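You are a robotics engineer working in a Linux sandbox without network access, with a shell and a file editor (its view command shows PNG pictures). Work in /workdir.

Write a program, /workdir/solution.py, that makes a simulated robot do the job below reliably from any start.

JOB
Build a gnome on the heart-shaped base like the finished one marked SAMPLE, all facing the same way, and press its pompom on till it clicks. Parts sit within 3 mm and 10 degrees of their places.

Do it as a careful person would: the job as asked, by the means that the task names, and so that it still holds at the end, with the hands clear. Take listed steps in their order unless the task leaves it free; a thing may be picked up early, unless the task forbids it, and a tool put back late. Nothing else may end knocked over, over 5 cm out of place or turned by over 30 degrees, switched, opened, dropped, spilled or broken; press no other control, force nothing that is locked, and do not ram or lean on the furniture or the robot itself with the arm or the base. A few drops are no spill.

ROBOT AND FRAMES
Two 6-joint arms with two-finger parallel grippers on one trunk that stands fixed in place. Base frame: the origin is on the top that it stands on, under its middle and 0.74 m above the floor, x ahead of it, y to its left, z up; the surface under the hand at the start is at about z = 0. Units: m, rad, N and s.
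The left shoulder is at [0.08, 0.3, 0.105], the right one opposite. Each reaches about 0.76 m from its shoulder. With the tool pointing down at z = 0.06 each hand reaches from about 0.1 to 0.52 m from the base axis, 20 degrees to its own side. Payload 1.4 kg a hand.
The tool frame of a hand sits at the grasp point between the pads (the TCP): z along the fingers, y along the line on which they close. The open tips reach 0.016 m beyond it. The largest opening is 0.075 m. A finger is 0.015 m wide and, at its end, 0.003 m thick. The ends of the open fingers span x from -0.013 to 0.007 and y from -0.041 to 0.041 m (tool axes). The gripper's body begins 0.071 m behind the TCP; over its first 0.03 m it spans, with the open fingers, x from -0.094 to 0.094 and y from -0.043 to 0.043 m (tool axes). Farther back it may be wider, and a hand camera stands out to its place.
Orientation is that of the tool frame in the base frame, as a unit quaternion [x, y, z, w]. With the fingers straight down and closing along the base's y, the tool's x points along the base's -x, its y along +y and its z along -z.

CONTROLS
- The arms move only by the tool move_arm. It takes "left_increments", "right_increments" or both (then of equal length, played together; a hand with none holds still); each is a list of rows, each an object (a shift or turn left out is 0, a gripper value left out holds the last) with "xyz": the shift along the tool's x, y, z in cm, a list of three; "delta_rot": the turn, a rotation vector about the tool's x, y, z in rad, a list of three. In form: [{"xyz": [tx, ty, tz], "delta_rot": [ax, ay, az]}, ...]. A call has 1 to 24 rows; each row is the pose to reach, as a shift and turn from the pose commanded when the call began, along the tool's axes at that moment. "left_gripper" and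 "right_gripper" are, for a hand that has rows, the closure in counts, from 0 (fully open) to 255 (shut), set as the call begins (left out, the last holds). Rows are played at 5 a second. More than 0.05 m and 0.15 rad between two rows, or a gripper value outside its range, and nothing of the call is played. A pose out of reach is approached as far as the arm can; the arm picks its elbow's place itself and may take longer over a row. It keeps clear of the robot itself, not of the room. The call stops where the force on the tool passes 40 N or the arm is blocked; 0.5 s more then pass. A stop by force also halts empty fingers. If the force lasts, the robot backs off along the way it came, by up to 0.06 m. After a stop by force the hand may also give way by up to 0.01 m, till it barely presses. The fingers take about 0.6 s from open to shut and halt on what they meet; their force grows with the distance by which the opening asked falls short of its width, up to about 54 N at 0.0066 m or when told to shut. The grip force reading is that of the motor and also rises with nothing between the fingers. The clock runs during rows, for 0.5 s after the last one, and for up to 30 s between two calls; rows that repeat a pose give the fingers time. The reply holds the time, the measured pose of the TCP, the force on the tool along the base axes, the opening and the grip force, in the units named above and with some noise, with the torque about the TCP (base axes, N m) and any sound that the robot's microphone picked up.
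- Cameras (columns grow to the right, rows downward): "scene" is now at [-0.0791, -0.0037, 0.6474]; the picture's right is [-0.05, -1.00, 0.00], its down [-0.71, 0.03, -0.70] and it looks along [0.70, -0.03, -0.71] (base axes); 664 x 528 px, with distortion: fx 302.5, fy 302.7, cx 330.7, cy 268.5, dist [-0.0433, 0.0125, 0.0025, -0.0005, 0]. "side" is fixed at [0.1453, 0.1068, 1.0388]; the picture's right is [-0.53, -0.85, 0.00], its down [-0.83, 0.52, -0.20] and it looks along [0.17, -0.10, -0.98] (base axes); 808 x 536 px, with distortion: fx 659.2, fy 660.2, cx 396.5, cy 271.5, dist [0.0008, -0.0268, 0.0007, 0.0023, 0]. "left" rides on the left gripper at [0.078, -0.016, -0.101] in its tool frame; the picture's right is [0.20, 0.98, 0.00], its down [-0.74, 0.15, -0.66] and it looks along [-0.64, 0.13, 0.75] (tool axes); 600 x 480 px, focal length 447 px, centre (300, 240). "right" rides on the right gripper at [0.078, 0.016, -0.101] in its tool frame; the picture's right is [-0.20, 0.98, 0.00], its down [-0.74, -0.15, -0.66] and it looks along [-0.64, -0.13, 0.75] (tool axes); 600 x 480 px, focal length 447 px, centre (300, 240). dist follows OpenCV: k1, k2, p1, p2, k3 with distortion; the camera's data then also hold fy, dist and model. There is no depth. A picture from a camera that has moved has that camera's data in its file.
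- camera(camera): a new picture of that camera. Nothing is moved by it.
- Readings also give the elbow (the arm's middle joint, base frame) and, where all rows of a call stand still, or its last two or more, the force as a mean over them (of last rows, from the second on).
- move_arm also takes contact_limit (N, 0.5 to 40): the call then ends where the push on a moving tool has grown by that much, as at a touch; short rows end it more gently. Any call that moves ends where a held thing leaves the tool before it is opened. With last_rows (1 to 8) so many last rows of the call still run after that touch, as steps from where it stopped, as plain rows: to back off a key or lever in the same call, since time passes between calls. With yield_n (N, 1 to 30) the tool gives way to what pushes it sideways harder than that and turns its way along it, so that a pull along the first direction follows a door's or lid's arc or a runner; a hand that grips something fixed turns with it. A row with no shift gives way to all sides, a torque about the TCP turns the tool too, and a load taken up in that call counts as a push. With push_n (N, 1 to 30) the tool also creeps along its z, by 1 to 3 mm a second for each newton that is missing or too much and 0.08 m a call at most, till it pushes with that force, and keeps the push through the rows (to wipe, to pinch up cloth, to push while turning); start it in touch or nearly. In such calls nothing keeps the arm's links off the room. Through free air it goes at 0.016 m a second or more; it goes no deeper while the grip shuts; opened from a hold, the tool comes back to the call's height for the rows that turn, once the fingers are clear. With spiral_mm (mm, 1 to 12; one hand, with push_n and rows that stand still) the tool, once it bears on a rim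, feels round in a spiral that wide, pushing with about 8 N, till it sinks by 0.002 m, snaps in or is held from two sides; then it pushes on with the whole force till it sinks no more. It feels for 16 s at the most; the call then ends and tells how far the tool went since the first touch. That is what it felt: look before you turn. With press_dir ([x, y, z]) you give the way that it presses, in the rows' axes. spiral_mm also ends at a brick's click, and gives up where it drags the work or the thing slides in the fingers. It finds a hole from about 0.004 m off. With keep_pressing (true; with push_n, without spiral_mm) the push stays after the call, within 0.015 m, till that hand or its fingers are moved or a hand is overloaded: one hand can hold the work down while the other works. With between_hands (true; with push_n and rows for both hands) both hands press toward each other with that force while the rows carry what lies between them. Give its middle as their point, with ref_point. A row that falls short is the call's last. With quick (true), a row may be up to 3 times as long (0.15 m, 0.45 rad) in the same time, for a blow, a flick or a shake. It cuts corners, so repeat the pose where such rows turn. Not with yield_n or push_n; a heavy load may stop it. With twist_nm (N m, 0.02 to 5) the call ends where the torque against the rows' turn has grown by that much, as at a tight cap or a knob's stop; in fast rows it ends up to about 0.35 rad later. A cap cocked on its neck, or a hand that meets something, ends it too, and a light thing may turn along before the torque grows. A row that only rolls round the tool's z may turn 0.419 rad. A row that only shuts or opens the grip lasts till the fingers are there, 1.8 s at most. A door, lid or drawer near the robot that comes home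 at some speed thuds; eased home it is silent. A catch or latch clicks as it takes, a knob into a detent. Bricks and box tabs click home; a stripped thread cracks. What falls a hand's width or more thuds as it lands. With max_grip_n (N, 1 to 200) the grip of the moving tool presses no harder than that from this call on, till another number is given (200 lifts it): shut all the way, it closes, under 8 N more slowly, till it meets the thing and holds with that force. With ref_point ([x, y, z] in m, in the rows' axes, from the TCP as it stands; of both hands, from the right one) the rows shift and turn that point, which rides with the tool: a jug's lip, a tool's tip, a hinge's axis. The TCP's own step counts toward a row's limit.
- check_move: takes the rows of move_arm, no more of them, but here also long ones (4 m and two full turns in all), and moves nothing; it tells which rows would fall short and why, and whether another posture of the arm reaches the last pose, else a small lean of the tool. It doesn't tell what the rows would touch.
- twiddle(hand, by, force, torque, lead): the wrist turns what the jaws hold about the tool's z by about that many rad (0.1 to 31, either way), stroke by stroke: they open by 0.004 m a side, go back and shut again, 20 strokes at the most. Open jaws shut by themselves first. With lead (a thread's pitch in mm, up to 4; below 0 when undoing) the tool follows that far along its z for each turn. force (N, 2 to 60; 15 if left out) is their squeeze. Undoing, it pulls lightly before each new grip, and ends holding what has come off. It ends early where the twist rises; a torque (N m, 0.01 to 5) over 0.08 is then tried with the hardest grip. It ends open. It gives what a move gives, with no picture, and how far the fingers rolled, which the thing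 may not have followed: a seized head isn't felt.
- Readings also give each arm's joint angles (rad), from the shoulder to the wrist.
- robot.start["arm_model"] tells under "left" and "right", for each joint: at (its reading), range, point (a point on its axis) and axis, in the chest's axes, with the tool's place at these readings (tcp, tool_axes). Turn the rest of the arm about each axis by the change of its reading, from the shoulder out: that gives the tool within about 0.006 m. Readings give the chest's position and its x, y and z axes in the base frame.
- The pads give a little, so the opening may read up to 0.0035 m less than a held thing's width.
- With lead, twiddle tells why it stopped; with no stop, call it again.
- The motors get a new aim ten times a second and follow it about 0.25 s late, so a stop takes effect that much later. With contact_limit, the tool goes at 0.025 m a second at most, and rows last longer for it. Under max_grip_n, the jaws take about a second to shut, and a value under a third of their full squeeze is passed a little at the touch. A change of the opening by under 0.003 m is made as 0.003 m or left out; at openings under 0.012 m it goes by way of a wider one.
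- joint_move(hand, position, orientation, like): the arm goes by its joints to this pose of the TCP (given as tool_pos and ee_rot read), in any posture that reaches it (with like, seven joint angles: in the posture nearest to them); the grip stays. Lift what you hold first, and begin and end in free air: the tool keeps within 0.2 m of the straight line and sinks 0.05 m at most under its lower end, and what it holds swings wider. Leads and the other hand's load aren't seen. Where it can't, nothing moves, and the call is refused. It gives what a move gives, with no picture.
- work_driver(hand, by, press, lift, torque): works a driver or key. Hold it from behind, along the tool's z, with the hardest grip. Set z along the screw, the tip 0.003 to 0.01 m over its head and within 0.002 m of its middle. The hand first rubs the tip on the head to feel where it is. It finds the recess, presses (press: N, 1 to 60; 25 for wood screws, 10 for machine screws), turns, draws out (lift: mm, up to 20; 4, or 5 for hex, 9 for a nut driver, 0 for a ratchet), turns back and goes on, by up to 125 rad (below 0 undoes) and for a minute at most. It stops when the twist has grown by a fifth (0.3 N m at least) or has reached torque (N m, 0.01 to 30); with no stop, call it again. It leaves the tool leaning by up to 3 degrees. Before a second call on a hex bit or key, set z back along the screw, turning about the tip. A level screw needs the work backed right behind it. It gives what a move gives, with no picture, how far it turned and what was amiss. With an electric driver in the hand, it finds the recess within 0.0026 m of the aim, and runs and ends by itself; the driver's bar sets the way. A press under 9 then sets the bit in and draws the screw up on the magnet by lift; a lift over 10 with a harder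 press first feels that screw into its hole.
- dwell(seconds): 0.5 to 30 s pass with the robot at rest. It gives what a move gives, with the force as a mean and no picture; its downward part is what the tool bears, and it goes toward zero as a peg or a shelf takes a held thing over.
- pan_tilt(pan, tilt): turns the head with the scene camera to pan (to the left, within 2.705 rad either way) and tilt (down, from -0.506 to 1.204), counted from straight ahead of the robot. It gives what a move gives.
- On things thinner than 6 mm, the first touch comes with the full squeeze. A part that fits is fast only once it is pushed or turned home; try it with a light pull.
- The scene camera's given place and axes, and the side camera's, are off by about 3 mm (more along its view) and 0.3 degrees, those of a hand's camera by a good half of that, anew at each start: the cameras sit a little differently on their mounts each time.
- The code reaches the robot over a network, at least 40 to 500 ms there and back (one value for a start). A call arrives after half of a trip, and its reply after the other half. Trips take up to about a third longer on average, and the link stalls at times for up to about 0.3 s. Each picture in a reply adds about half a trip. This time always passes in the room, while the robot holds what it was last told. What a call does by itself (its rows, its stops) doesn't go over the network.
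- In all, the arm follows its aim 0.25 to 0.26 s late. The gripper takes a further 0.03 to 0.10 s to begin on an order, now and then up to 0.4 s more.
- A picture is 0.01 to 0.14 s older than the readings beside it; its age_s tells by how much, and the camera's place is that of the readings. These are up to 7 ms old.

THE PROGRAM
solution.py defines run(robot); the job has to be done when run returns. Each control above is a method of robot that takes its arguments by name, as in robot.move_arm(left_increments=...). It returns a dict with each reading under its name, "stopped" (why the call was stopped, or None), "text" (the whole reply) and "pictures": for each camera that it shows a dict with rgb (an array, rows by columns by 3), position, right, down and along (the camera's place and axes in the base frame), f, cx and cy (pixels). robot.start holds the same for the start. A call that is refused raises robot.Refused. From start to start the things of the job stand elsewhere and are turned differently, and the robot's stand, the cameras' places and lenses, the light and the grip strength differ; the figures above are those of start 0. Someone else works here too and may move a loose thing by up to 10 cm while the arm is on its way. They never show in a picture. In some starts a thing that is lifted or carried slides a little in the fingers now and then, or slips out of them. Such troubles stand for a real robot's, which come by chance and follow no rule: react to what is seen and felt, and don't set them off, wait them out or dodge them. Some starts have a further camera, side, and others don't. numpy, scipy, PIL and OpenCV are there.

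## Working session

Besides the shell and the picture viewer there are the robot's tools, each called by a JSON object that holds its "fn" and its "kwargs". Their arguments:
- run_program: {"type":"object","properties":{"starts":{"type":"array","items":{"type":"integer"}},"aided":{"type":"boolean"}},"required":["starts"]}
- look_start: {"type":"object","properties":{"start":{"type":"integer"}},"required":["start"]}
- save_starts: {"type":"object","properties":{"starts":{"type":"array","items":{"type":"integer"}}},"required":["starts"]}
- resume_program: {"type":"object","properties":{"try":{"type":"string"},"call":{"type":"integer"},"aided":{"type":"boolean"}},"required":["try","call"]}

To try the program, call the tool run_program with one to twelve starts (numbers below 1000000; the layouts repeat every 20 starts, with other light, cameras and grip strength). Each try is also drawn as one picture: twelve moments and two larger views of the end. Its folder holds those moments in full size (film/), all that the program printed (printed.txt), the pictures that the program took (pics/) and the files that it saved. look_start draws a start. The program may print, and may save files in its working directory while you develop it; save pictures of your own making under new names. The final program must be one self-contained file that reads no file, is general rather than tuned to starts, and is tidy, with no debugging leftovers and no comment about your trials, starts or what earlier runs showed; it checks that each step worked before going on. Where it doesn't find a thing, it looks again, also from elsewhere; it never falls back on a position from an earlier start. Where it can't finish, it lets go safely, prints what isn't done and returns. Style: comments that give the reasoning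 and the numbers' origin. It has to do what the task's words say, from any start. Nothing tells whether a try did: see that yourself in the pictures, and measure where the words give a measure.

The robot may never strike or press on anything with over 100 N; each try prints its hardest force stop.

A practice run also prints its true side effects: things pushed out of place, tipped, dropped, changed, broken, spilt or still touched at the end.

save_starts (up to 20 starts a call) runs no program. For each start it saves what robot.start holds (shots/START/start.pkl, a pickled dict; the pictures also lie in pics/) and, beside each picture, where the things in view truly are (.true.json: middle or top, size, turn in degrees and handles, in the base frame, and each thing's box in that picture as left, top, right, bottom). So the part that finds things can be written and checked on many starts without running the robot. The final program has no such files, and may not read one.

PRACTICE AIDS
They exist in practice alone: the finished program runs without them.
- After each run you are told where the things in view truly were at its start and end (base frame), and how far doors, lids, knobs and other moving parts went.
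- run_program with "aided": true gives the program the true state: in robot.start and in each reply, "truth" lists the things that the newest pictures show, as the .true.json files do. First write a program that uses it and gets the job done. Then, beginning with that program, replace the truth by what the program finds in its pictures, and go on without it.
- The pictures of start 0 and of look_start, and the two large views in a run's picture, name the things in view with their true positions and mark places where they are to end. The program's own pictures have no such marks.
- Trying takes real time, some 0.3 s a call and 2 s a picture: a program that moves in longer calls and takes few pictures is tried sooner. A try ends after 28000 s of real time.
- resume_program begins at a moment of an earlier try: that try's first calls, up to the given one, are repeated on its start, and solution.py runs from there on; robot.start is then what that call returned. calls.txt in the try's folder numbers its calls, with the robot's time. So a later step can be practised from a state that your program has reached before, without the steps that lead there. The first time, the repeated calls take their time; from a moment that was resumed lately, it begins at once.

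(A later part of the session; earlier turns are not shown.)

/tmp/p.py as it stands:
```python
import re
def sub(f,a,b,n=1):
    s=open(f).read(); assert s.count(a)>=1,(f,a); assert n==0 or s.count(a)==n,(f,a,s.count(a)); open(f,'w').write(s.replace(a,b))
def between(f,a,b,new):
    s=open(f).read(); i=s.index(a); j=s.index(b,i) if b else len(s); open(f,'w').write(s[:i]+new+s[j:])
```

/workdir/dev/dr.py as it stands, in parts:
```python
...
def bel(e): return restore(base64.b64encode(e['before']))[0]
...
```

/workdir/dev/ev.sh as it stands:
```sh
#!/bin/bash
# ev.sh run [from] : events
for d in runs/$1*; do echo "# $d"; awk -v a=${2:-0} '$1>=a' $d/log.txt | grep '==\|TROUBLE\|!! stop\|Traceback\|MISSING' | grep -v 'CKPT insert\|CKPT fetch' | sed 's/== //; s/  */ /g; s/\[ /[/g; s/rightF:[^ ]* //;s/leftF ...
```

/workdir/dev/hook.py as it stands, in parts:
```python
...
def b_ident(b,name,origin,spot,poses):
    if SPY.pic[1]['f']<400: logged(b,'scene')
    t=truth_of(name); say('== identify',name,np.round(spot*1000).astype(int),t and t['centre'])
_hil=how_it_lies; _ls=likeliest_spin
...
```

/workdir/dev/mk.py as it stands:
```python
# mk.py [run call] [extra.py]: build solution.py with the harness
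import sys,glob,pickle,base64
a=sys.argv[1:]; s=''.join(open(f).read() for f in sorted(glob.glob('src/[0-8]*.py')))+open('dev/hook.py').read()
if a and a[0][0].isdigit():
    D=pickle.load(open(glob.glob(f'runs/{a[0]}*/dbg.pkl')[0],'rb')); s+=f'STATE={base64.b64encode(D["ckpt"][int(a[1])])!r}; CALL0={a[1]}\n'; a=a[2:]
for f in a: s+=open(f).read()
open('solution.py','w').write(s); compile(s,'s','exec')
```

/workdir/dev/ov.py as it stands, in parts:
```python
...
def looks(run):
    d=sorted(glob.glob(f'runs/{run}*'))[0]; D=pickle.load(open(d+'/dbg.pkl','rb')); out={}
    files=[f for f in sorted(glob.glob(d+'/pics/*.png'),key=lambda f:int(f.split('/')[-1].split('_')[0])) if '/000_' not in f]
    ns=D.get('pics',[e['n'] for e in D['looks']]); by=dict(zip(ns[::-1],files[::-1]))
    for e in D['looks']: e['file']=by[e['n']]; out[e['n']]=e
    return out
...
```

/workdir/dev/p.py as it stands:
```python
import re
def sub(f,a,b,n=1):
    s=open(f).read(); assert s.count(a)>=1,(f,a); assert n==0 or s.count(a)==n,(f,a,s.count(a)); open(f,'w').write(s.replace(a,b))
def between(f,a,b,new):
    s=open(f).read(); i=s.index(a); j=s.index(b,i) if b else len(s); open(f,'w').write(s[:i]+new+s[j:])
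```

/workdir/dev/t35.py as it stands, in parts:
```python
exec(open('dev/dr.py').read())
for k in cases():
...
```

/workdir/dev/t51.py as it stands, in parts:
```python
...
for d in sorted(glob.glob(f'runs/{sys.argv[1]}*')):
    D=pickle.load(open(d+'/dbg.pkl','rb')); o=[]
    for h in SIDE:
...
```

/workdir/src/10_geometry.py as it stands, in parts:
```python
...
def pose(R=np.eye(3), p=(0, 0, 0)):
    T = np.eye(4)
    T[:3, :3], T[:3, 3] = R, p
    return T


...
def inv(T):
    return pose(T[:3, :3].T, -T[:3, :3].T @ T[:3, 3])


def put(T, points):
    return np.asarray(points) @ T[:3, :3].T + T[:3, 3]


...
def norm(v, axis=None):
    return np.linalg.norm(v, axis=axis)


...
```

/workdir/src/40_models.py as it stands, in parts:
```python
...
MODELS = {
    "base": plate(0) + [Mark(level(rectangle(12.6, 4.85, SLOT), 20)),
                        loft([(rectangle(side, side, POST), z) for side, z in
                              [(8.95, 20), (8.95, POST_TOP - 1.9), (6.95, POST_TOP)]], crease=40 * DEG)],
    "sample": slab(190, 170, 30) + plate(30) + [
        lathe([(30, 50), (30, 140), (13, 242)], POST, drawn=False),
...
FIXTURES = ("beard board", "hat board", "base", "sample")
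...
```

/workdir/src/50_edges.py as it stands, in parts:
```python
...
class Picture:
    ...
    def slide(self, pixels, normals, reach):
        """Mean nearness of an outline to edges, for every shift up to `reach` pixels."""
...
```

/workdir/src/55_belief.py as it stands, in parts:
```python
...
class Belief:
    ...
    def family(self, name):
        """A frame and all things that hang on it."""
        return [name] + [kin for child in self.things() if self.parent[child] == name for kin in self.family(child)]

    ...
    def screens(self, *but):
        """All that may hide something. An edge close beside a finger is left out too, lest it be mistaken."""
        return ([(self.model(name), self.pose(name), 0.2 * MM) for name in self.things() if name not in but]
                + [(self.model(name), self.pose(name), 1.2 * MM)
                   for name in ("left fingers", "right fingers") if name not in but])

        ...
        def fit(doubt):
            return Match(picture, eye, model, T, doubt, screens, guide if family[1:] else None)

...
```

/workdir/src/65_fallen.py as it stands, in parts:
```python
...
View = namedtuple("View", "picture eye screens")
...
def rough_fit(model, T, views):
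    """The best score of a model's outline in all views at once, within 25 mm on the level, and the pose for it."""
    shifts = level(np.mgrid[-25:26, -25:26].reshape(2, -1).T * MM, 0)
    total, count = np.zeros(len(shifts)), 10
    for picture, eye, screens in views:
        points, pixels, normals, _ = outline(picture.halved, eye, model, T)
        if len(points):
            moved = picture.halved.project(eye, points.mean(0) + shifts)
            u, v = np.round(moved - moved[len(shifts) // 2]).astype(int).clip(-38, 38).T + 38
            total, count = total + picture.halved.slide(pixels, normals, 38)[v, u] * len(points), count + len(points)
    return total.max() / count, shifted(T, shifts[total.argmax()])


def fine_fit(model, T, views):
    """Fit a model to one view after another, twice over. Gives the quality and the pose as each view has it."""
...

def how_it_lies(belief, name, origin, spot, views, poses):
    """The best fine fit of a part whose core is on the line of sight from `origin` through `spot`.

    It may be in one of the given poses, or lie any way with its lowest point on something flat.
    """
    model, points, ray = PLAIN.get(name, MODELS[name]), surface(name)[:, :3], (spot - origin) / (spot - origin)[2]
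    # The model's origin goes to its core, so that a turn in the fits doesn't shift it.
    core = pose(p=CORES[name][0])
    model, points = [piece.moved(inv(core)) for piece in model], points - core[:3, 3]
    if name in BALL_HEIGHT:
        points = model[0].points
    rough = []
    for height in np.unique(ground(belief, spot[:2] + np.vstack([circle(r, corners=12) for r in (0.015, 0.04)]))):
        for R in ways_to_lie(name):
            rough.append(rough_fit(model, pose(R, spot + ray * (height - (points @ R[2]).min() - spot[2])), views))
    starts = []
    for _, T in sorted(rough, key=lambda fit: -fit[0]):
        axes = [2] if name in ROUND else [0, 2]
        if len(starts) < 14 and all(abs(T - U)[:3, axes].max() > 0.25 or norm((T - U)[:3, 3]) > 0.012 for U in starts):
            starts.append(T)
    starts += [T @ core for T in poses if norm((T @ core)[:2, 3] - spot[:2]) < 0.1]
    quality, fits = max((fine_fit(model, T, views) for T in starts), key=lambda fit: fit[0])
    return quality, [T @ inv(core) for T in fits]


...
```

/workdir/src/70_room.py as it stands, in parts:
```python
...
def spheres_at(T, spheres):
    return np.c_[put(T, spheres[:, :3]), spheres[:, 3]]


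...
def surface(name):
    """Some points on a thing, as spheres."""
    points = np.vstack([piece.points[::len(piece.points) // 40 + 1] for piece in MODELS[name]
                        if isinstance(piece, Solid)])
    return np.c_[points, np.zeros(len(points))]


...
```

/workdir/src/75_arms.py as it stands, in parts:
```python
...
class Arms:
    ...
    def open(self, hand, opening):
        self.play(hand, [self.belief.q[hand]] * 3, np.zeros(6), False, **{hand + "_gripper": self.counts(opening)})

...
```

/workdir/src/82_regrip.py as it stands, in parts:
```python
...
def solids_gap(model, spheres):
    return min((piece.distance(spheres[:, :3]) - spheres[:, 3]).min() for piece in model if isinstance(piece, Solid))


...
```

```bash
cd /workdir && cat dev/dr.py; cat > /tmp/e.py <<'E'
exec(open('dev/p.py').read())
f='src/65_fallen.py'
sub(f,'within 25 mm on the level','within 40 mm on the level')
sub(f,'np.mgrid[-25:26, -25:26]','np.mgrid[-40:41, -40:41]')
sub(f,'.astype(int).clip(-38, 38).T + 38','.astype(int).clip(-50, 50).T + 50')
sub(f,'slide(pixels, normals, 38)','slide(pixels, normals, 50)')
sub(f,'''def how_it_lies(''','''def is_possible(belief, name, T, poses):
    """Whether a pose keeps a part out of the things that stand fast. In one of `poses` it may be on a peg or post."""
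    spheres = spheres_at(T, surface(name))
    return (any(norm((T - U)[:2, 3]) < 0.008 for U in poses)
            or all(solids_gap(MODELS[other], spheres_at(inv(belief.pose(other)), spheres)) > -0.008
                   for other in {*FIXTURES, *belief.family("base")}))


def how_it_lies(''')
sub(f,'''        if len(starts) < 14 and all(abs(T - U)[:3, axes].max() > 0.25 or norm((T - U)[:3, 3]) > 0.012 for U in starts):
            starts.append(T)
''','''        if len(starts) < 14 and all(abs(T - U)[:3, axes].max() > 0.25 or norm((T - U)[:3, 3]) > 0.012 for U in starts):
            starts.append(T)
''')
sub(f,'''    quality, fits = max((fine_fit(model, T, views) for T in starts), key=lambda fit: fit[0])
    return quality, [T @ inv(core) for T in fits]
''','''    fine = [(quality, [T @ inv(core) for T in fits]) for quality, fits in (fine_fit(model, T, views) for T in starts)]
    return max(((quality * is_possible(belief, name, fits[-1], poses), fits) for quality, fits in fine),
               key=lambda fit: fit[0])
''')
E
python3 /tmp/e.py
cat > dev/t52.py <<'E'
# replay all stored 'lies' cases of some runs
exec(open('dev/dr.py').read())
import sys
from multiprocessing import Pool
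def one(a):
    run,n=a; L=looks(run); e=L[n]; o,spot,poses,r=e['lies']
    es=[x for k,x in L.items() if k<=n and k>n-12 and 'stray' in x['poses'] and norm(x['poses']['stray']-e['poses']['stray'])<1e-3 and x['cam']!='scene'][-3:]
    name=[l for l in open(f'runs/{run}/log.txt') if '== identify' in l and int(l.split()[0])<=n][-1].split()[4]
    V=[]
    for x in es: B=bel(x).belief; V.append(View(pic(x),x['eye'],B.screens('stray')))
    t=time.time(); q,Ts=_hil(B,name,o,spot,V,poses); P0=surface(name)[:,:3]; mid=(P0.min(0)+P0.max(0))/2
    tr=[l for l in open(f'runs/{run}/log.txt') if '== identify' in l and int(l.split()[0])<=n][-1].split(']')[1].strip()
    return '%s %d %s %d views: was %.2f %s now %.2f %s true %s %.0fs'%(run,n,name,len(V),r[0],np.round(put(r[1][-1],mid)*1000).astype(int),q,np.round(put(Ts[-1],mid)*1000).astype(int),tr,time.time()-t)
C=[(d[5:],n) for p in sys.argv[1:] for d in sorted(glob.glob(f'runs/{p}*')) if glob.glob(d+'/dbg.pkl') for n,e in looks(d[5:]).items() if 'lies' in e]
for s in Pool(2).imap(one,C): print(s,flush=True)
E
OMP_NUM_THREADS=1 timeout 560 python3 dev/t52.py 045 038
```

```text
exec(open('dev/rp.py').read())
import re
def cases(only=None):
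    out=[]
    for d in sorted(glob.glob('runs/03[45]_*')):
        run=d[5:]; L=looks(run); txt=open(d+'/log.txt').read()
        for m in re.finditer(r'^ *(\d+) +\d+ DROP (\w+) \[.*?\] \((.*)\)$',txt,re.M):
            n=int(m[1]); c,yaw,tilt=eval(m[3])
            if only and m[2] not in only: continue
            es=[L[k] for k in sorted(L) if n<=k<=n+9 and 'before' in L[k]][:3]
            out.append(dict(run=run,name=m[2],c=np.array(c),yaw=yaw,tilt=tilt,es=es))
    return out
def bel(e): return restore(base64.b64encode(e['before']))[0]
def cut(e,c,half,size,items=(),eye=None):
    v=pic(e); eye=e['eye'] if eye is None else eye; z=3; im=draw(v,eye,list(items),z=z,flip=e['cam']!='scene'); p=v.project(eye,c); p=(v.size-1-p if e['cam']!='scene' else p)*z
    h=int(half*v.f/norm(c-eye[:3,3])*z); return cv2.resize(cv2.getRectSubPix(im,(2*h,2*h),(float(p[0]),float(p[1]))),(size,size),interpolation=cv2.INTER_AREA)
045_start37 26 nose 2 views: was 0.71 [100 -15  13] now 0.71 [100 -15  13] true [0.105, -0.017, 0.013 0s
045_start37 320 nose 2 views: was 0.63 [493 -97   6] now 0.63 [493 -97   6] true [0.495, -0.102, 0.007 1s
045_start40 25 nose 2 views: was 0.74 [332 119  11] now 0.74 [332 119  11] true [0.325, 0.122, 0.013 0s
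045_start42 25 nose 2 views: was 0.76 [494 100  11] now 0.76 [494 100  11] true [0.488, 0.102, 0.013 0s
045_start43 25 nose 2 views: was 0.74 [ 293 -148   13] now 0.74 [ 293 -148   13] true [0.292, -0.146, 0.013 0s
045_start43 366 hat 2 views: was 0.65 [ 181 -497   15] now 0.65 [ 181 -497   15] true [0.178, -0.496, 0.014 14s
045_start43 408 hat 2 views: was 0.32 [ 202 -494   12] now 0.66 [ 190 -517   15] true [0.187, -0.517, 0.014 15s
045_start43 411 hat 3 views: was 0.30 [ 201 -517   10] now 0.67 [ 190 -517   15] true [0.187, -0.517, 0.014 15s
045_start43 417 hat 2 views: was 0.37 [ 356 -339   66] now 0.35 [ 356 -341   67] true [0.187, -0.517, 0.014 11s
045_start43 420 hat 3 views: was 0.27 [ 357 -339   65] now 0.27 [ 366 -336   60] true [0.187, -0.517, 0.014 12s
045_start43 425 hat 2 views: was 0.45 [343  -9  65] now 0.60 [329  12  55] true [0.187, -0.517, 0.014 9s
045_start43 427 hat 3 views: was 0.58 [355   5  61] now 0.65 [331   0  54] true [0.187, -0.517, 0.014 12s
045_start43 437 hat 2 views: was 0.64 [ 190 -518   16] now 0.64 [ 189 -518   16] true [0.187, -0.517, 0.014 12s
045_start44 29 shoes 2 views: was 0.84 [289 140  22] now 0.84 [289 140  22] true [0.291, 0.138, 0.023 27s
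045_start44 37 nose 2 views: was 0.75 [ 215 -115   14] now 0.75 [ 215 -115   14] true [0.214, -0.118, 0.013 1s
045_start45 29 shoes 2 views: was 0.79 [303 239  23] now 0.79 [303 239  23] true [0.303, 0.239, 0.023 32s
045_start45 36 nose 2 views: was 0.81 [293  85  13] now 0.81 [293  85  13] true [0.294, 0.086, 0.013 1s
045_start46 45 shoes 2 views: was 0.29 [ 295 -594   11] now 0.27 [ 287 -602   31] true [0.301, 0.403, 0.023 23s
045_start46 48 shoes 3 views: was 0.22 [ 313 -589   23] now 0.23 [ 287 -593   35] true [0.301, 0.403, 0.023 37s
045_start46 53 shoes 2 views: was 0.80 [307 399  23] now 0.80 [307 399  23] true [0.301, 0.403, 0.023 21s
045_start46 280 hat 2 views: was 0.68 [ 345 -293   75] now 0.68 [ 345 -293   75] true [0.353, -0.286, 0.075 8s
045_start47 24 nose 2 views: was 0.65 [134 -34  14] now 0.65 [134 -34  14] true [0.13, -0.036, 0.013 0s
045_start48 24 nose 2 views: was 0.79 [401  86  12] now 0.79 [401  86  12] true [0.397, 0.088, 0.013 0s
038_start3 25 nose 2 views: was 0.65 [ 294 -147   12] now 0.65 [ 294 -147   12] true [0.292, -0.146, 0.013 0s
038_start3 60 shoes 2 views: was 0.82 [299 126   8] now 0.82 [299 126   8] true [0.3, 0.126, 0.008 22s
038_start3 136 body 2 views: was 0.79 [285  91  26] now 0.79 [285  91  26] true [0.287, 0.092, 0.026 8s
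038_start3 248 beard 2 views: was 0.78 [214 351  15] now 0.78 [214 351  15] true [0.217, 0.351, 0.014 44s
038_start3 323 nose 2 views: was 0.66 [ 329 -116    6] now 0.66 [ 329 -116    6] true [0.332, -0.112, 0.007 0s
038_start3 459 stake 2 views: was 0.81 [ 421 -137    2] now 0.80 [ 420 -137    2] true [0.421, -0.137, 0.003 21s
038_start3 583 hat 2 views: was 0.52 [ 352 -292   42] now 0.52 [ 352 -292   42] true [0.354, -0.291, 0.042 9s
038_start3 586 hat 3 views: was 0.57 [ 351 -292   43] now 0.57 [ 351 -292   43] true [0.354, -0.291, 0.042 12s
038_start3 692 pompom 2 views: was 0.73 [ 275 -286   41] now 0.73 [ 275 -286   41] true [0.277, -0.285, 0.039 1s
```

```bash
cd /workdir && cat > /tmp/e.py <<'E'
exec(open('dev/p.py').read())
f='src/65_fallen.py'
sub(f,'''In one of `poses` it may be on a peg or post."""''','''At or over one of `poses` it is threaded on."""''')
sub(f,'''    return (any(norm((T - U)[:2, 3]) < 0.008 for U in poses)
''','''    return (any(norm((T - U)[:2, 3]) < 0.008 and T[2, 3] > U[2, 3] - 0.008 and T[2, 2] > 0.8 for U in poses)
''')
E
python3 /tmp/e.py;  OMP_NUM_THREADS=1 timeout 560 python3 dev/t52.py 045_start43; W=150 bash dev/ev.sh 045_start44 | head -14; W=150 bash dev/ev.sh 045_start45 | head -14
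```

```text
045_start43 25 nose 2 views: was 0.74 [ 293 -148   13] now 0.74 [ 293 -148   13] true [0.292, -0.146, 0.013 0s
045_start43 366 hat 2 views: was 0.65 [ 181 -497   15] now 0.65 [ 181 -497   15] true [0.178, -0.496, 0.014 14s
045_start43 408 hat 2 views: was 0.32 [ 202 -494   12] now 0.66 [ 190 -517   15] true [0.187, -0.517, 0.014 9s
045_start43 411 hat 3 views: was 0.30 [ 201 -517   10] now 0.67 [ 190 -517   15] true [0.187, -0.517, 0.014 12s
045_start43 417 hat 2 views: was 0.37 [ 356 -339   66] now 0.35 [ 356 -341   67] true [0.187, -0.517, 0.014 9s
045_start43 420 hat 3 views: was 0.27 [ 357 -339   65] now 0.27 [ 366 -336   60] true [0.187, -0.517, 0.014 10s
045_start43 425 hat 2 views: was 0.45 [343  -9  65] now 0.43 [344  16  61] true [0.187, -0.517, 0.014 7s
045_start43 427 hat 3 views: was 0.58 [355   5  61] now 0.27 [353 -23  72] true [0.187, -0.517, 0.014 7s
045_start43 437 hat 2 views: was 0.64 [ 190 -518   16] now 0.64 [ 189 -518   16] true [0.187, -0.517, 0.014 9s
# runs/045_start44
 14 40 look l MISSING shoes:X beardB:0.94/155/1 beard:0.77/188/1 body:0.73/130/0 (retried) 
 17 50 look l MISSING shoes:X beardB:0.89/113/1 beard:0.80/233/1 body:0.79/97/1 (retried) 
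 19 56 look l MISSING beardB:0.89/170/5 beard:0.78/290/1 nose:X shoes:X body:0.74/119/1 (retried) 
 21 65 look l MISSING beardB:0.87/121/2 nose:X shoes:X beard:0.75/192/1 base:0.95/54/1 body:0.70/71/1 (retried) 
 21 65 CKPT find shoes
 24 77 identify shoes [292 140 27] [0.291, 0.138, 0.023]
 29 90 lies q 0.84 55s
 29 90 identified True at [289 141 23] tilt 0 yaw -109 true [291 138 23] tilt 0
 29 90 CKPT find nose
 32 119 identify nose [216 -116 12] [0.214, -0.118, 0.013]
 37 135 lies q 0.75 0s
 37 135 spin margin 0.7 best 4.9 turn 99
 37 135 identified True at [215 -115 14] tilt 2 yaw 0 SPIN? true [214 -118 13] tilt 0
# runs/045_start45
 14 39 look l MISSING shoes:X beardB:0.92/154/1 beard:0.73/270/1 body:0.73/131/0 nose:X (retried) 
 17 49 look l MISSING shoes:X beardB:0.88/130/3 beard:0.81/162/1 body:0.71/88/1 (retried) 
 19 54 look l MISSING beardB:0.90/169/1 beard:0.80/272/1 nose:X shoes:X body:0.75/101/1 (retried) 
 22 66 look l MISSING beardB:0.89/124/2 nose:X shoes:X beard:0.69/141/0 body:0.69/66/1 (retried) 
 22 66 CKPT find shoes
 25 78 identify shoes [304 240 27] [0.303, 0.239, 0.023]
 29 90 lies q 0.79 50s
 29 90 identified True at [303 239 23] tilt 0 yaw -98 true [303 239 23] tilt 0
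 29 90 CKPT find nose
 31 113 identify nose [296 84 12] [0.294, 0.086, 0.013]
 36 128 lies q 0.81 0s
 36 128 spin margin 5.9 best 12.9 turn 138
 36 128 identified True at [292 85 13] tilt 3 yaw 1 SPIN? true [294 86 13] tilt 0
```

```bash
cd /workdir && python3 dev/mk.py
```

```text
(no output)
```

{"fn": "run_program", "kwargs": {"starts": [37,49,50,51,52,53,54,55,56,57,58,59], "aided": true}}

```text
start 37: the program ran to its end; ended at 234 s after 104 calls; force stops 0; side effects: none; picture: runs/046_start37/film.png
truly, at the start (base frame, m): gnome base middle [0.268, -0.095, 0.064], turned -76.0 degrees; gnome shoe block middle [0.247, 0.255, 0.023], turned -90.0 degrees; gnome body middle [0.345, 0.165, 0.043], turned -90.0 degrees; gnome beard middle [0.345, 0.255, 0.052], turned -90.0 degrees; gnome nose middle [0.105, -0.017, 0.013], turned 100.0 degrees; gnome hat middle [0.318, -0.461, 0.075], turned -106.0 degrees; heart stake middle [0.364, -0.371, 0.054], turned -106.0 degrees; pink pompom middle [0.243, -0.362, 0.04], turned -106.0 degrees; beard board middle [0.295, 0.21, 0.041], turned -90.0 degrees; sample gnome middle [0.529, -0.333, 0.121], turned -76.0 degrees; hat board middle [0.28, -0.393, 0.014], turned -106.0 degrees
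truly, at the end (base frame, m): gnome base middle [0.267, -0.089, 0.064], turned -101.0 degrees; gnome shoe block middle [0.275, -0.076, 0.028], turned -102.0 degrees; gnome body middle [0.345, 0.165, 0.043], turned -90.0 degrees; gnome beard middle [0.345, 0.255, 0.052], turned -90.0 degrees; gnome nose middle [0.105, -0.017, 0.013], turned 100.0 degrees; gnome hat middle [0.318, -0.461, 0.075], turned -106.0 degrees; heart stake middle [0.364, -0.371, 0.054], turned -106.0 degrees; pink pompom middle [0.243, -0.362, 0.04], turned -106.0 degrees; hat board middle [0.28, -0.393, 0.014], turned -106.0 degrees; sample gnome middle [0.529, -0.333, 0.121], turned -76.0 degrees; beard board middle [0.295, 0.21, 0.041], turned -90.0 degrees
 93  212 TROUBLE the left arm can't reach its aim
 94  213 TROUBLE the left arm can't reach its aim
 98  226 TROUBLE the left arm has no clear way
 99  227 TROUBLE the left arm has no clear way
100  229 TROUBLE the left arm has no clear way
101  230 TROUBLE the left arm has no clear way
102  231 TROUBLE the left arm has no clear way
103  233 TROUBLE the left arm has no clear way
103  233 == END the left arm has no clear way
104  234 TROUBLE the left arm has no clear way

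start 49: the program ran to its end; ended at 707 s after 354 calls; force stops 0; side effects: none; picture: runs/046_start49/film.png
truly, at the start (base frame, m): gnome base middle [0.305, 0.034, 0.064], turned 105.0 degrees; gnome shoe block middle [0.247, 0.355, 0.023], turned -90.0 degrees; gnome body middle [0.345, 0.265, 0.043], turned -90.0 degrees; gnome beard middle [0.345, 0.355, 0.052], turned -90.0 degrees; gnome nose middle [0.167, -0.036, 0.013], turned 61.0 degrees; gnome hat middle [0.324, -0.337, 0.075], turned -85.0 degrees; heart stake middle [0.334, -0.236, 0.054], turned -85.0 degrees; pink pompom middle [0.218, -0.271, 0.04], turned -85.0 degrees; beard board middle [0.295, 0.31, 0.041], turned -90.0 degrees; hat board middle [0.264, -0.287, 0.014], turned -85.0 degrees; sample gnome middle [0.571, -0.194, 0.121], turned -104.0 degrees
truly, at the end (base frame, m): gnome base middle [0.304, 0.029, 0.064], turned -104.0 degrees; gnome shoe block middle [0.313, 0.041, 0.028], turned -104.0 degrees; gnome body middle [0.325, 0.038, 0.064], turned -105.0 degrees; gnome beard middle [0.315, 0.041, 0.074], turned -104.0 degrees; gnome nose middle [0.293, 0.046, 0.105], turned 92.0 degrees; gnome hat middle [0.325, 0.038, 0.15], turned -103.0 degrees; heart stake middle [0.321, -0.029, 0.058], turned -104.0 degrees; pink pompom middle [0.325, 0.038, 0.2], turned -59.0 degrees; beard board middle [0.295, 0.309, 0.041], turned -90.0 degrees; hat board middle [0.264, -0.287, 0.014], turned -85.0 degrees; sample gnome middle [0.571, -0.194, 0.121], turned -104.0 degrees
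354  707 == END None

start 50: the program ran to its end; ended at 544 s after 240 calls; force stops 0; side effects: none; picture: runs/046_start50/film.png
truly, at the start (base frame, m): gnome base middle [0.25, -0.113, 0.064], turned -67.0 degrees; gnome shoe block middle [0.255, 0.315, 0.023], turned -96.0 degrees; gnome body middle [0.342, 0.215, 0.043], turned -96.0 degrees; gnome beard middle [0.352, 0.304, 0.052], turned -96.0 degrees; gnome nose middle [0.238, 0.226, 0.02], turned -96.0 degrees; gnome hat middle [0.354, -0.448, 0.075], turned -88.0 degrees; heart stake middle [0.371, -0.348, 0.054], turned -88.0 degrees; pink pompom middle [0.252, -0.376, 0.04], turned -88.0 degrees; beard board middle [0.297, 0.265, 0.041], turned -96.0 degrees; sample gnome middle [0.507, -0.238, 0.121], turned -91.0 degrees; hat board middle [0.298, -0.395, 0.014], turned -88.0 degrees
truly, at the end (base frame, m): gnome base middle [0.253, -0.111, 0.064], turned -91.0 degrees; gnome shoe block middle [0.259, -0.097, 0.028], turned -91.0 degrees; gnome body middle [0.272, -0.097, 0.064], turned -90.0 degrees; gnome beard middle [0.148, 0.047, 0.006], turned -160.0 degrees; gnome nose middle [0.237, 0.227, 0.02], turned -96.0 degrees; gnome hat middle [0.354, -0.448, 0.075], turned -88.0 degrees; heart stake middle [0.371, -0.348, 0.054], turned -88.0 degrees; pink pompom middle [0.252, -0.376, 0.04], turned -88.0 degrees; hat board middle [0.298, -0.395, 0.014], turned -88.0 degrees; beard board middle [0.297, 0.265, 0.041], turned -96.0 degrees; sample gnome middle [0.507, -0.238, 0.121], turned -91.0 degrees
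held thing left the tool; the commanded pose is now the measured one 
 42   90 TROUBLE the left arm was stopped: stopped in row 5 (left hand): the held thing left the tool; the commanded pose is now the measured one
169  387 TROUBLE neither hand's camera shows the base
178  407 TROUBLE neither hand's camera shows the base
187  426 TROUBLE neither hand's camera shows the base
196  445 TROUBLE neither hand's camera shows the base
205  465 TROUBLE neither hand's camera shows the base
214  484 TROUBLE neither hand's camera shows the base
223  504 TROUBLE neither hand's camera shows the base
232  523 TROUBLE neither hand's camera shows the base
232  523 == END neither hand's camera shows the base

start 51: the program ran to its end; ended at 560 s after 305 calls; force stops 0; side effects: none; picture: runs/046_start51/film.png
truly, at the start (base frame, m): gnome base middle [0.319, -0.017, 0.064], turned -126.0 degrees; gnome shoe block middle [0.297, 0.305, 0.023], turned -90.0 degrees; gnome body middle [0.395, 0.215, 0.043], turned -90.0 degrees; gnome beard middle [0.395, 0.305, 0.052], turned -90.0 degrees; gnome nose middle [0.29, 0.215, 0.02], turned -90.0 degrees; gnome hat middle [0.377, -0.471, 0.075], turned -100.0 degrees; heart stake middle [0.413, -0.376, 0.054], turned -100.0 degrees; pink pompom middle [0.291, -0.379, 0.04], turned -100.0 degrees; beard board middle [0.345, 0.26, 0.041], turned -90.0 degrees; hat board middle [0.332, -0.407, 0.014], turned -100.0 degrees; sample gnome middle [0.57, -0.234, 0.121], turned -99.0 degrees
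truly, at the end (base frame, m): gnome base middle [0.319, -0.019, 0.064], turned -99.0 degrees; gnome shoe block middle [0.327, -0.006, 0.028], turned -99.0 degrees; gnome body middle [0.339, -0.008, 0.064], turned -99.0 degrees; gnome beard middle [0.33, -0.007, 0.074], turned -99.0 degrees; gnome nose middle [0.307, -0.003, 0.105], turned -115.0 degrees; gnome hat middle [0.34, -0.008, 0.15], turned -99.0 degrees; heart stake middle [0.34, -0.075, 0.058], turned -99.0 degrees; pink pompom middle [0.34, -0.008, 0.2], turned -24.0 degrees; hat board middle [0.332, -0.407, 0.014], turned -100.0 degrees; beard board middle [0.344, 0.26, 0.041], turned -90.0 degrees; sample gnome middle [0.57, -0.234, 0.121], turned -99.0 degrees
305  560 == END None

start 52: the program ran to its end; ended at 567 s after 339 calls; force stops 0; side effects: none; picture: runs/046_start52/film.png
truly, at the start (base frame, m): gnome base middle [0.341, -0.064, 0.064], turned 152.0 degrees; gnome shoe block middle [0.297, 0.305, 0.023], turned -90.0 degrees; gnome body middle [0.395, 0.215, 0.043], turned -90.0 degrees; gnome beard middle [0.395, 0.305, 0.052], turned -90.0 degrees; gnome nose middle [0.175, 0.1, 0.013], turned 146.0 degrees; gnome hat middle [0.383, -0.371, 0.075], turned -101.0 degrees; heart stake middle [0.421, -0.276, 0.054], turned -101.0 degrees; pink pompom middle [0.299, -0.278, 0.04], turned -101.0 degrees; beard board middle [0.345, 0.26, 0.041], turned -90.0 degrees; hat board middle [0.34, -0.306, 0.014], turned -101.0 degrees; sample gnome middle [0.604, -0.189, 0.121], turned -94.0 degrees
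truly, at the end (base frame, m): gnome base middle [0.343, -0.066, 0.064], turned -94.0 degrees; gnome shoe block middle [0.35, -0.052, 0.028], turned -94.0 degrees; gnome body middle [0.362, -0.053, 0.064], turned -96.0 degrees; gnome beard middle [0.352, -0.053, 0.074], turned -95.0 degrees; gnome nose middle [0.329, -0.051, 0.105], turned 108.0 degrees; gnome hat middle [0.362, -0.053, 0.15], turned -94.0 degrees; heart stake middle [0.369, -0.119, 0.058], turned -94.0 degrees; pink pompom middle [0.362, -0.053, 0.2], turned -50.0 degrees; hat board middle [0.34, -0.306, 0.014], turned -101.0 degrees; beard board middle [0.345, 0.26, 0.041], turned -90.0 degrees
339  566 == END None

start 53: the program ran to its end; ended at 695 s after 350 calls; force stops 0; side effects: none; picture: runs/046_start53/film.png
truly, at the start (base frame, m): gnome base middle [0.316, 0.003, 0.064], turned 49.0 degrees; gnome shoe block middle [0.297, 0.355, 0.023], turned -90.0 degrees; gnome body middle [0.395, 0.265, 0.043], turned -90.0 degrees; gnome beard middle [0.395, 0.355, 0.052], turned -90.0 degrees; gnome nose middle [0.196, 0.176, 0.013], turned 39.0 degrees; gnome hat middle [0.382, -0.32, 0.075], turned -81.0 degrees; heart stake middle [0.387, -0.219, 0.054], turned -81.0 degrees; pink pompom middle [0.272, -0.261, 0.04], turned -81.0 degrees; beard board middle [0.345, 0.31, 0.041], turned -90.0 degrees; hat board middle [0.32, -0.274, 0.014], turned -81.0 degrees; sample gnome middle [0.564, -0.187, 0.121], turned -84.0 degrees
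truly, at the end (base frame, m): gnome base middle [0.319, 0.004, 0.064], turned -84.0 degrees; gnome shoe block middle [0.323, 0.019, 0.028], turned -85.0 degrees; gnome body middle [0.336, 0.02, 0.064], turned -83.0 degrees; gnome beard middle [0.326, 0.019, 0.074], turned -85.0 degrees; gnome nose middle [0.303, 0.017, 0.105], turned 8.0 degrees; gnome hat middle [0.336, 0.02, 0.15], turned -84.0 degrees; heart stake middle [0.351, -0.045, 0.058], turned -84.0 degrees; pink pompom middle [0.336, 0.02, 0.2], turned -53.0 degrees; beard board middle [0.345, 0.31, 0.041], turned -90.0 degrees; hat board middle [0.32, -0.274, 0.014], turned -81.0 degrees
350  695 == END None

start 54: the program ran to its end; ended at 624 s after 331 calls; force stops 0; side effects: none; picture: runs/046_start54/film.png
truly, at the start (base frame, m): gnome base middle [0.336, 0.029, 0.064], turned 177.0 degrees; gnome shoe block middle [0.301, 0.367, 0.023], turned -101.0 degrees; gnome body middle [0.38, 0.261, 0.043], turned -101.0 degrees; gnome beard middle [0.397, 0.349, 0.052], turned -101.0 degrees; gnome nose middle [0.204, 0.07, 0.013], turned 17.0 degrees; gnome hat middle [0.374, -0.291, 0.075], turned -71.0 degrees; heart stake middle [0.359, -0.19, 0.054], turned -71.0 degrees; pink pompom middle [0.255, -0.253, 0.04], turned -71.0 degrees; beard board middle [0.34, 0.314, 0.041], turned -101.0 degrees; hat board middle [0.304, -0.257, 0.014], turned -71.0 degrees; sample gnome middle [0.586, -0.139, 0.121], turned -117.0 degrees
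truly, at the end (base frame, m): gnome base middle [0.336, 0.029, 0.064], turned -118.0 degrees; gnome shoe block middle [0.348, 0.039, 0.028], turned -119.0 degrees; gnome body middle [0.358, 0.033, 0.064], turned -119.0 degrees; gnome beard middle [0.35, 0.038, 0.074], turned -118.0 degrees; gnome nose middle [0.329, 0.048, 0.105], turned 30.0 degrees; gnome hat middle [0.359, 0.033, 0.15], turned -118.0 degrees; heart stake middle [0.338, -0.031, 0.058], turned -118.0 degrees; pink pompom middle [0.359, 0.033, 0.2], turned -44.0 degrees; beard board middle [0.339, 0.314, 0.041], turned -101.0 degrees; hat board middle [0.304, -0.257, 0.014], turned -71.0 degrees
152  316 TROUBLE the left camera doesn't show the nose where it should be
331  624 == END None

start 55: the program ran to its end; ended at 172 s after 82 calls; force stops 0; side effects: none; picture: runs/046_start55/film.png
truly, at the start (base frame, m): gnome base middle [0.26, -0.064, 0.064], turned -46.0 degrees; gnome shoe block middle [0.25, 0.267, 0.023], turned -98.0 degrees; gnome body middle [0.335, 0.165, 0.043], turned -98.0 degrees; gnome beard middle [0.347, 0.254, 0.052], turned -98.0 degrees; gnome nose middle [0.231, 0.179, 0.02], turned -98.0 degrees; gnome hat middle [0.32, -0.427, 0.075], turned -102.0 degrees; heart stake middle [0.36, -0.333, 0.054], turned -102.0 degrees; pink pompom middle [0.238, -0.333, 0.04], turned -102.0 degrees; beard board middle [0.291, 0.217, 0.041], turned -98.0 degrees; hat board middle [0.278, -0.362, 0.014], turned -102.0 degrees; sample gnome middle [0.562, -0.296, 0.121], turned -95.0 degrees
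truly, at the end (base frame, m): gnome base middle [0.263, -0.062, 0.064], turned -95.0 degrees; gnome shoe block middle [0.43, 0.037, 0.008], turned -149.0 degrees; gnome body middle [0.335, 0.165, 0.043], turned -98.0 degrees; gnome beard middle [0.347, 0.254, 0.052], turned -98.0 degrees; gnome nose middle [0.231, 0.179, 0.02], turned -98.0 degrees; gnome hat middle [0.32, -0.427, 0.075], turned -102.0 degrees; heart stake middle [0.36, -0.333, 0.054], turned -102.0 degrees; pink pompom middle [0.238, -0.333, 0.04], turned -102.0 degrees; hat board middle [0.278, -0.362, 0.014], turned -102.0 degrees; beard board middle [0.291, 0.217, 0.041], turned -98.0 degrees; sample gnome middle [0.562, -0.296, 0.121], turned -95.0 degrees
 58  122 TROUBLE the left arm can't reach its aim
 59  123 TROUBLE the left arm can't reach its aim
 62  128 TROUBLE the right arm can't reach its aim
 64  132 TROUBLE the right arm can't reach its aim
 66  136 TROUBLE the right arm can't reach its aim
 68  139 TROUBLE the right arm can't reach its aim
 70  142 TROUBLE the right arm can't reach its aim
 72  146 TROUBLE the right arm can't reach its aim
 72  146 == END the right arm can't reach its aim
 74  149 TROUBLE the right arm can't reach its aim
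 82  172 TROUBLE the right arm has no clear way

start 56: the program ran to its end; ended at 858 s after 421 calls; force stops 0; side effects: none; picture: runs/046_start56/film.png
truly, at the start (base frame, m): gnome base middle [0.353, -0.159, 0.064], turned 67.0 degrees; gnome shoe block middle [0.296, 0.261, 0.023], turned -102.0 degrees; gnome body middle [0.373, 0.152, 0.043], turned -102.0 degrees; gnome beard middle [0.392, 0.24, 0.052], turned -102.0 degrees; gnome nose middle [0.31, -0.012, 0.013], turned 117.0 degrees; gnome hat middle [0.397, -0.489, 0.075], turned -95.0 degrees; heart stake middle [0.424, -0.391, 0.054], turned -95.0 degrees; pink pompom middle [0.303, -0.406, 0.04], turned -95.0 degrees; beard board middle [0.333, 0.207, 0.041], turned -102.0 degrees; hat board middle [0.347, -0.429, 0.014], turned -95.0 degrees; sample gnome middle [0.621, -0.215, 0.121], turned -84.0 degrees
truly, at the end (base frame, m): gnome base middle [0.354, -0.16, 0.064], turned -83.0 degrees; gnome shoe block middle [0.358, -0.146, 0.028], turned -83.0 degrees; gnome body middle [0.371, -0.144, 0.064], turned -80.0 degrees; gnome beard middle [0.361, -0.145, 0.074], turned -83.0 degrees; gnome nose middle [0.337, -0.148, 0.105], turned 95.0 degrees; gnome hat middle [0.37, -0.144, 0.15], turned -83.0 degrees; heart stake middle [0.391, -0.208, 0.058], turned -83.0 degrees; pink pompom middle [0.37, -0.144, 0.2], turned -53.0 degrees; hat board middle [0.347, -0.429, 0.014], turned -95.0 degrees; beard board middle [0.333, 0.207, 0.041], turned -102.0 degrees
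180  404 !! stopped in row 8 (left hand): the held thing left the tool; the commanded pose is now the measured one 
180  404 TROUBLE the left arm was stopped: stopped in row 8 (left hand): the held thing left the tool; the commanded pose is now the measured one
421  858 == END None

start 57: the program ran to its end; ended at 693 s after 346 calls; force stops 0; side effects: none; picture: runs/046_start57/film.png
truly, at the start (base frame, m): gnome base middle [0.268, -0.095, 0.064], turned -76.0 degrees; gnome shoe block middle [0.247, 0.255, 0.023], turned -90.0 degrees; gnome body middle [0.345, 0.165, 0.043], turned -90.0 degrees; gnome beard middle [0.345, 0.255, 0.052], turned -90.0 degrees; gnome nose middle [0.105, -0.017, 0.013], turned 100.0 degrees; gnome hat middle [0.318, -0.461, 0.075], turned -106.0 degrees; heart stake middle [0.364, -0.371, 0.054], turned -106.0 degrees; pink pompom middle [0.243, -0.362, 0.04], turned -106.0 degrees; beard board middle [0.295, 0.21, 0.041], turned -90.0 degrees; sample gnome middle [0.529, -0.333, 0.121], turned -76.0 degrees; hat board middle [0.28, -0.393, 0.014], turned -106.0 degrees
truly, at the end (base frame, m): gnome base middle [0.267, -0.094, 0.064], turned -76.0 degrees; gnome shoe block middle [0.269, -0.079, 0.028], turned -76.0 degrees; gnome body middle [0.281, -0.076, 0.064], turned -76.0 degrees; gnome beard middle [0.271, -0.078, 0.074], turned -77.0 degrees; gnome nose middle [0.249, -0.084, 0.105], turned -9.0 degrees; gnome hat middle [0.281, -0.076, 0.15], turned -76.0 degrees; heart stake middle [0.308, -0.137, 0.058], turned -76.0 degrees; pink pompom middle [0.281, -0.076, 0.2], turned -14.0 degrees; hat board middle [0.28, -0.393, 0.014], turned -106.0 degrees; beard board middle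 [0.295, 0.21, 0.041], turned -90.0 degrees; sample gnome middle [0.529, -0.333, 0.121], turned -76.0 degrees
346  693 == END None

start 58: the program ran to its end; ended at 740 s after 413 calls; force stops 0; side effects: none; picture: runs/046_start58/film.png
truly, at the start (base frame, m): gnome base middle [0.363, -0.055, 0.064], turned -176.0 degrees; gnome shoe block middle [0.297, 0.312, 0.023], turned -92.0 degrees; gnome body middle [0.391, 0.218, 0.043], turned -92.0 degrees; gnome beard middle [0.394, 0.308, 0.052], turned -92.0 degrees; gnome nose middle [0.379, 0.059, 0.013], turned 10.0 degrees; gnome hat middle [0.361, -0.368, 0.075], turned -93.0 degrees; heart stake middle [0.386, -0.27, 0.054], turned -93.0 degrees; pink pompom middle [0.265, -0.288, 0.04], turned -93.0 degrees; beard board middle [0.343, 0.265, 0.041], turned -92.0 degrees; hat board middle [0.309, -0.31, 0.014], turned -93.0 degrees; sample gnome middle [0.594, -0.277, 0.121], turned -63.0 degrees
truly, at the end (base frame, m): gnome base middle [0.364, -0.057, 0.064], turned -63.0 degrees; gnome shoe block middle [0.362, -0.042, 0.028], turned -63.0 degrees; gnome body middle [0.374, -0.036, 0.064], turned 23.0 degrees; gnome beard middle [0.365, -0.04, 0.074], turned -64.0 degrees; gnome nose middle [0.344, -0.05, 0.105], turned 97.0 degrees; gnome hat middle [0.374, -0.036, 0.15], turned -64.0 degrees; heart stake middle [0.414, -0.09, 0.058], turned -63.0 degrees; pink pompom middle [0.374, -0.036, 0.2], turned -35.0 degrees; hat board middle [0.309, -0.31, 0.014], turned -93.0 degrees; beard board middle [0.342, 0.265, 0.041], turned -92.0 degrees; sample gnome middle [0.594, -0.277, 0.121], turned -63.0 degrees
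 81  181 TROUBLE the right camera doesn't show the body where it should be
413  739 == END None

start 59: the program ran to its end; ended at 588 s after 318 calls; force stops 0; side effects: none; picture: runs/046_start59/film.png
truly, at the start (base frame, m): gnome base middle [0.312, -0.039, 0.064], turned 37.0 degrees; gnome shoe block middle [0.247, 0.355, 0.023], turned -90.0 degrees; gnome body middle [0.345, 0.265, 0.043], turned -90.0 degrees; gnome beard middle [0.345, 0.355, 0.052], turned -90.0 degrees; gnome nose middle [0.231, 0.115, 0.013], turned 17.0 degrees; gnome hat middle [0.303, -0.429, 0.075], turned -122.0 degrees; heart stake middle [0.372, -0.354, 0.054], turned -122.0 degrees; pink pompom middle [0.257, -0.312, 0.04], turned -122.0 degrees; beard board middle [0.295, 0.31, 0.041], turned -90.0 degrees; hat board middle [0.285, -0.353, 0.014], turned -122.0 degrees; sample gnome middle [0.528, -0.224, 0.121], turned -89.0 degrees
truly, at the end (base frame, m): gnome base middle [0.313, -0.039, 0.064], turned -90.0 degrees; gnome shoe block middle [0.319, -0.025, 0.028], turned -90.0 degrees; gnome body middle [0.331, -0.025, 0.064], turned -90.0 degrees; gnome beard middle [0.321, -0.026, 0.074], turned -87.0 degrees; gnome nose middle [0.298, -0.026, 0.105], turned -13.0 degrees; gnome hat middle [0.331, -0.025, 0.15], turned -90.0 degrees; heart stake middle [0.34, -0.091, 0.058], turned -90.0 degrees; pink pompom middle [0.331, -0.025, 0.2], turned -46.0 degrees; beard board middle [0.295, 0.31, 0.041], turned -90.0 degrees; hat board middle [0.285, -0.353, 0.014], turned -122.0 degrees; sample gnome middle [0.528, -0.224, 0.121], turned -89.0 degrees
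318  588 == END None
```

```bash
cd /workdir && sed -n '/^ *88 /,/^ *100 /p' runs/046_start37/log.txt | cut -c1-260; echo; sed -n '/^ *54 /,/^ *68 /p' runs/046_start55/log.txt | cut -c1-260
```

```text
 88  202 look r  rightF:0.92/88/0 base:0.87/60/0 shoes:0.80/136/1  [shoes xy [ 0.1 -0.6] z 16.4 (entry-91.9) rot [-0.3  0.4 -0.4]]
 89  205   move l ...... at [276 -74  57] err [-0.2 -0.2  3.3] F [-0.1, 3.0, -0.6] w 71.1 
 90  207   move l 4 at [277 -76  86] err [ 1.6 -1.5  1.9] F [-0.7, 0.2, -1.4] w 71.1 
 91  207 look l  leftF:0.96/87/0 base:0.90/262/2 shoes:0.84/175/1 
 92  207 look r  rightF:0.95/87/0 base:0.87/88/0 shoes:0.77/216/0 
 92  207 == set shoes
 92  207 == CKPT fetch body
 92  207 == take body right cost 0.0 w 55 az 60 pitch 42 (world pitch 42) turn 0.0
 93  212 !! stop ['left hand out of reach, approached as far as the arm can: row 1 (row 1: the arm would meet the other arm; short by 0.014 m and 0.0 rad)']
 93  212 TROUBLE the left arm can't reach its aim
 94  213 !! stop ['left hand out of reach, approached as far as the arm can: row 1 (row 1: the arm would meet the other arm; short by 0.02 m and 0.017 rad)']
 94  213 TROUBLE the left arm can't reach its aim
 95  216   move l 9 at [275 -74 232] err [-2.3  4.3  9.6] F [-0.8, 4.0, -4.2] w 71.1 
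 96  217   move r 1 at [ 243 -223  186] err [1.0 1.3 1.1] F [1.0, -1.0, 1.0] w 75.0 
 98  226   move r 34 at [ 239 -435  212] err [-0.1 -0.7  2.4] F [-0.6, 2.1, -3.0] w 75.0 
 98  226 TROUBLE the left arm has no clear way
 99  227   move r 1 at [ 239 -435  209] err [ 0.3  0.5 -0.4] F [-1.5, -0.5, -1.7] w 75.0 
 99  227 TROUBLE the left arm has no clear way
100  229   move r 1 at [ 239 -435  209] err [-0.0 -0.2 -0.3] F [-1.1, 0.1, -2.4] w 75.0 

 54  116 look r  rightF:0.91/85/0 base:0.83/175/0 shoes:0.91/140/0  [shoes xy [-0.5  0.2] z 114.1 (entry+5.8) rot [-0.0 -0.1 -0.1]]
 55  119   move l .+.... at [277 -50 143] err [ 0.2  0.7 -2.4] F [-0.9, 3.6, -1.5] w 40.6  [shoes xy [-0.5  0.3] z 100.3 (entry-8.0) rot [-0.9  2.1 -0.3]]
 56  119 look l  shoes:0.90/277/0 base:0.94/55/1 beardB:0.92/57/0 body:0.82/76/1  [shoes xy [-0.3  0.5] z 100.4 (entry-7.9) rot [-0.9  2.1 -0.3]]
 57  119 look r  rightF:0.91/85/0 base:0.84/159/1 shoes:0.82/162/6  [shoes xy [-0.3  0.4] z 100.9 (entry-7.4) rot [-0.9  2.0 -0.2]]
 58  122 !! stop ['left hand out of reach, approached as far as the arm can: row 5 (row 5: the arm would meet the other arm; short by 0.008 m and 0.0 rad)']
 58  122 TROUBLE the left arm can't reach its aim
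 59  123 !! stop ['left hand out of reach, approached as far as the arm can: row 2 (row 2: the arm would meet the other arm; short by 0.003 m and 0.017 rad)']
 59  123 TROUBLE the left arm can't reach its aim
 60  125   move l ...... at [277 -51 130] err [-0.1  0.1 -0.1] F [0.9, -3.5, 2.1] w 40.6  [shoes xy [0.9 0.6] z 86.5 (entry-21.8) rot [-0.0  0.2 -0.2]]
 61  127   move l 3 at [276 -48 170] err [-0.9  2.5  0.2] F [-0.5, 4.8, -2.2] w 40.6  [shoes xy [-1.1 -0.6] z 126.9 (entry+18.6) rot [ 0.1 -0.2 -0.2]]
 62  128 !! stop ['right hand out of reach, approached as far as the arm can: row 3 (row 3: the arm would meet the other arm; short by 0.006 m and 0.0 rad)']
 62  128 TROUBLE the right arm can't reach its aim
 63  131   move l ...... at [276 -47 170] err [-0.6  0.9 -0.0] F [-0.4, 1.1, -1.0] w 40.6  [shoes xy [-2.1 -1.1] z 127.0 (entry+18.7) rot [ 0.1 -0.0 -0.2]]
 64  132 !! stop ['right hand out of reach, approached as far as the arm can: row 2 (row 2: the arm would meet the other arm; short by 0.012 m and 0.0 rad)']
 64  132 TROUBLE the right arm can't reach its aim
 65  134   move l ...... at [275 -47 170] err [-0.1  0.1  0.1] F [-0.6, -1.3, 0.6] w 40.6  [shoes xy [-2.2 -1.3] z 127.2 (entry+18.9) rot [ 0.1 -0.1 -0.2]]
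 66  136 !! stop ['right hand out of reach, approached as far as the arm can: row 1 (row 1: the arm would meet the other arm; short by 0.01 m and 0.0 rad)']
 66  136 TROUBLE the right arm can't reach its aim
 67  138   move l ...... at [275 -47 170] err [ 0.0  0.0 -0.1] F [0.3, -1.4, -0.4] w 40.6  [shoes xy [-2.2 -1.3] z 127.0 (entry+18.7) rot [ 0.1 -0.0 -0.2]]
 68  139 !! stop ['right hand out of reach, approached as far as the arm can: row 1 (row 1: the arm would meet the other arm; short by 0.01 m and 0.0 rad)']
```

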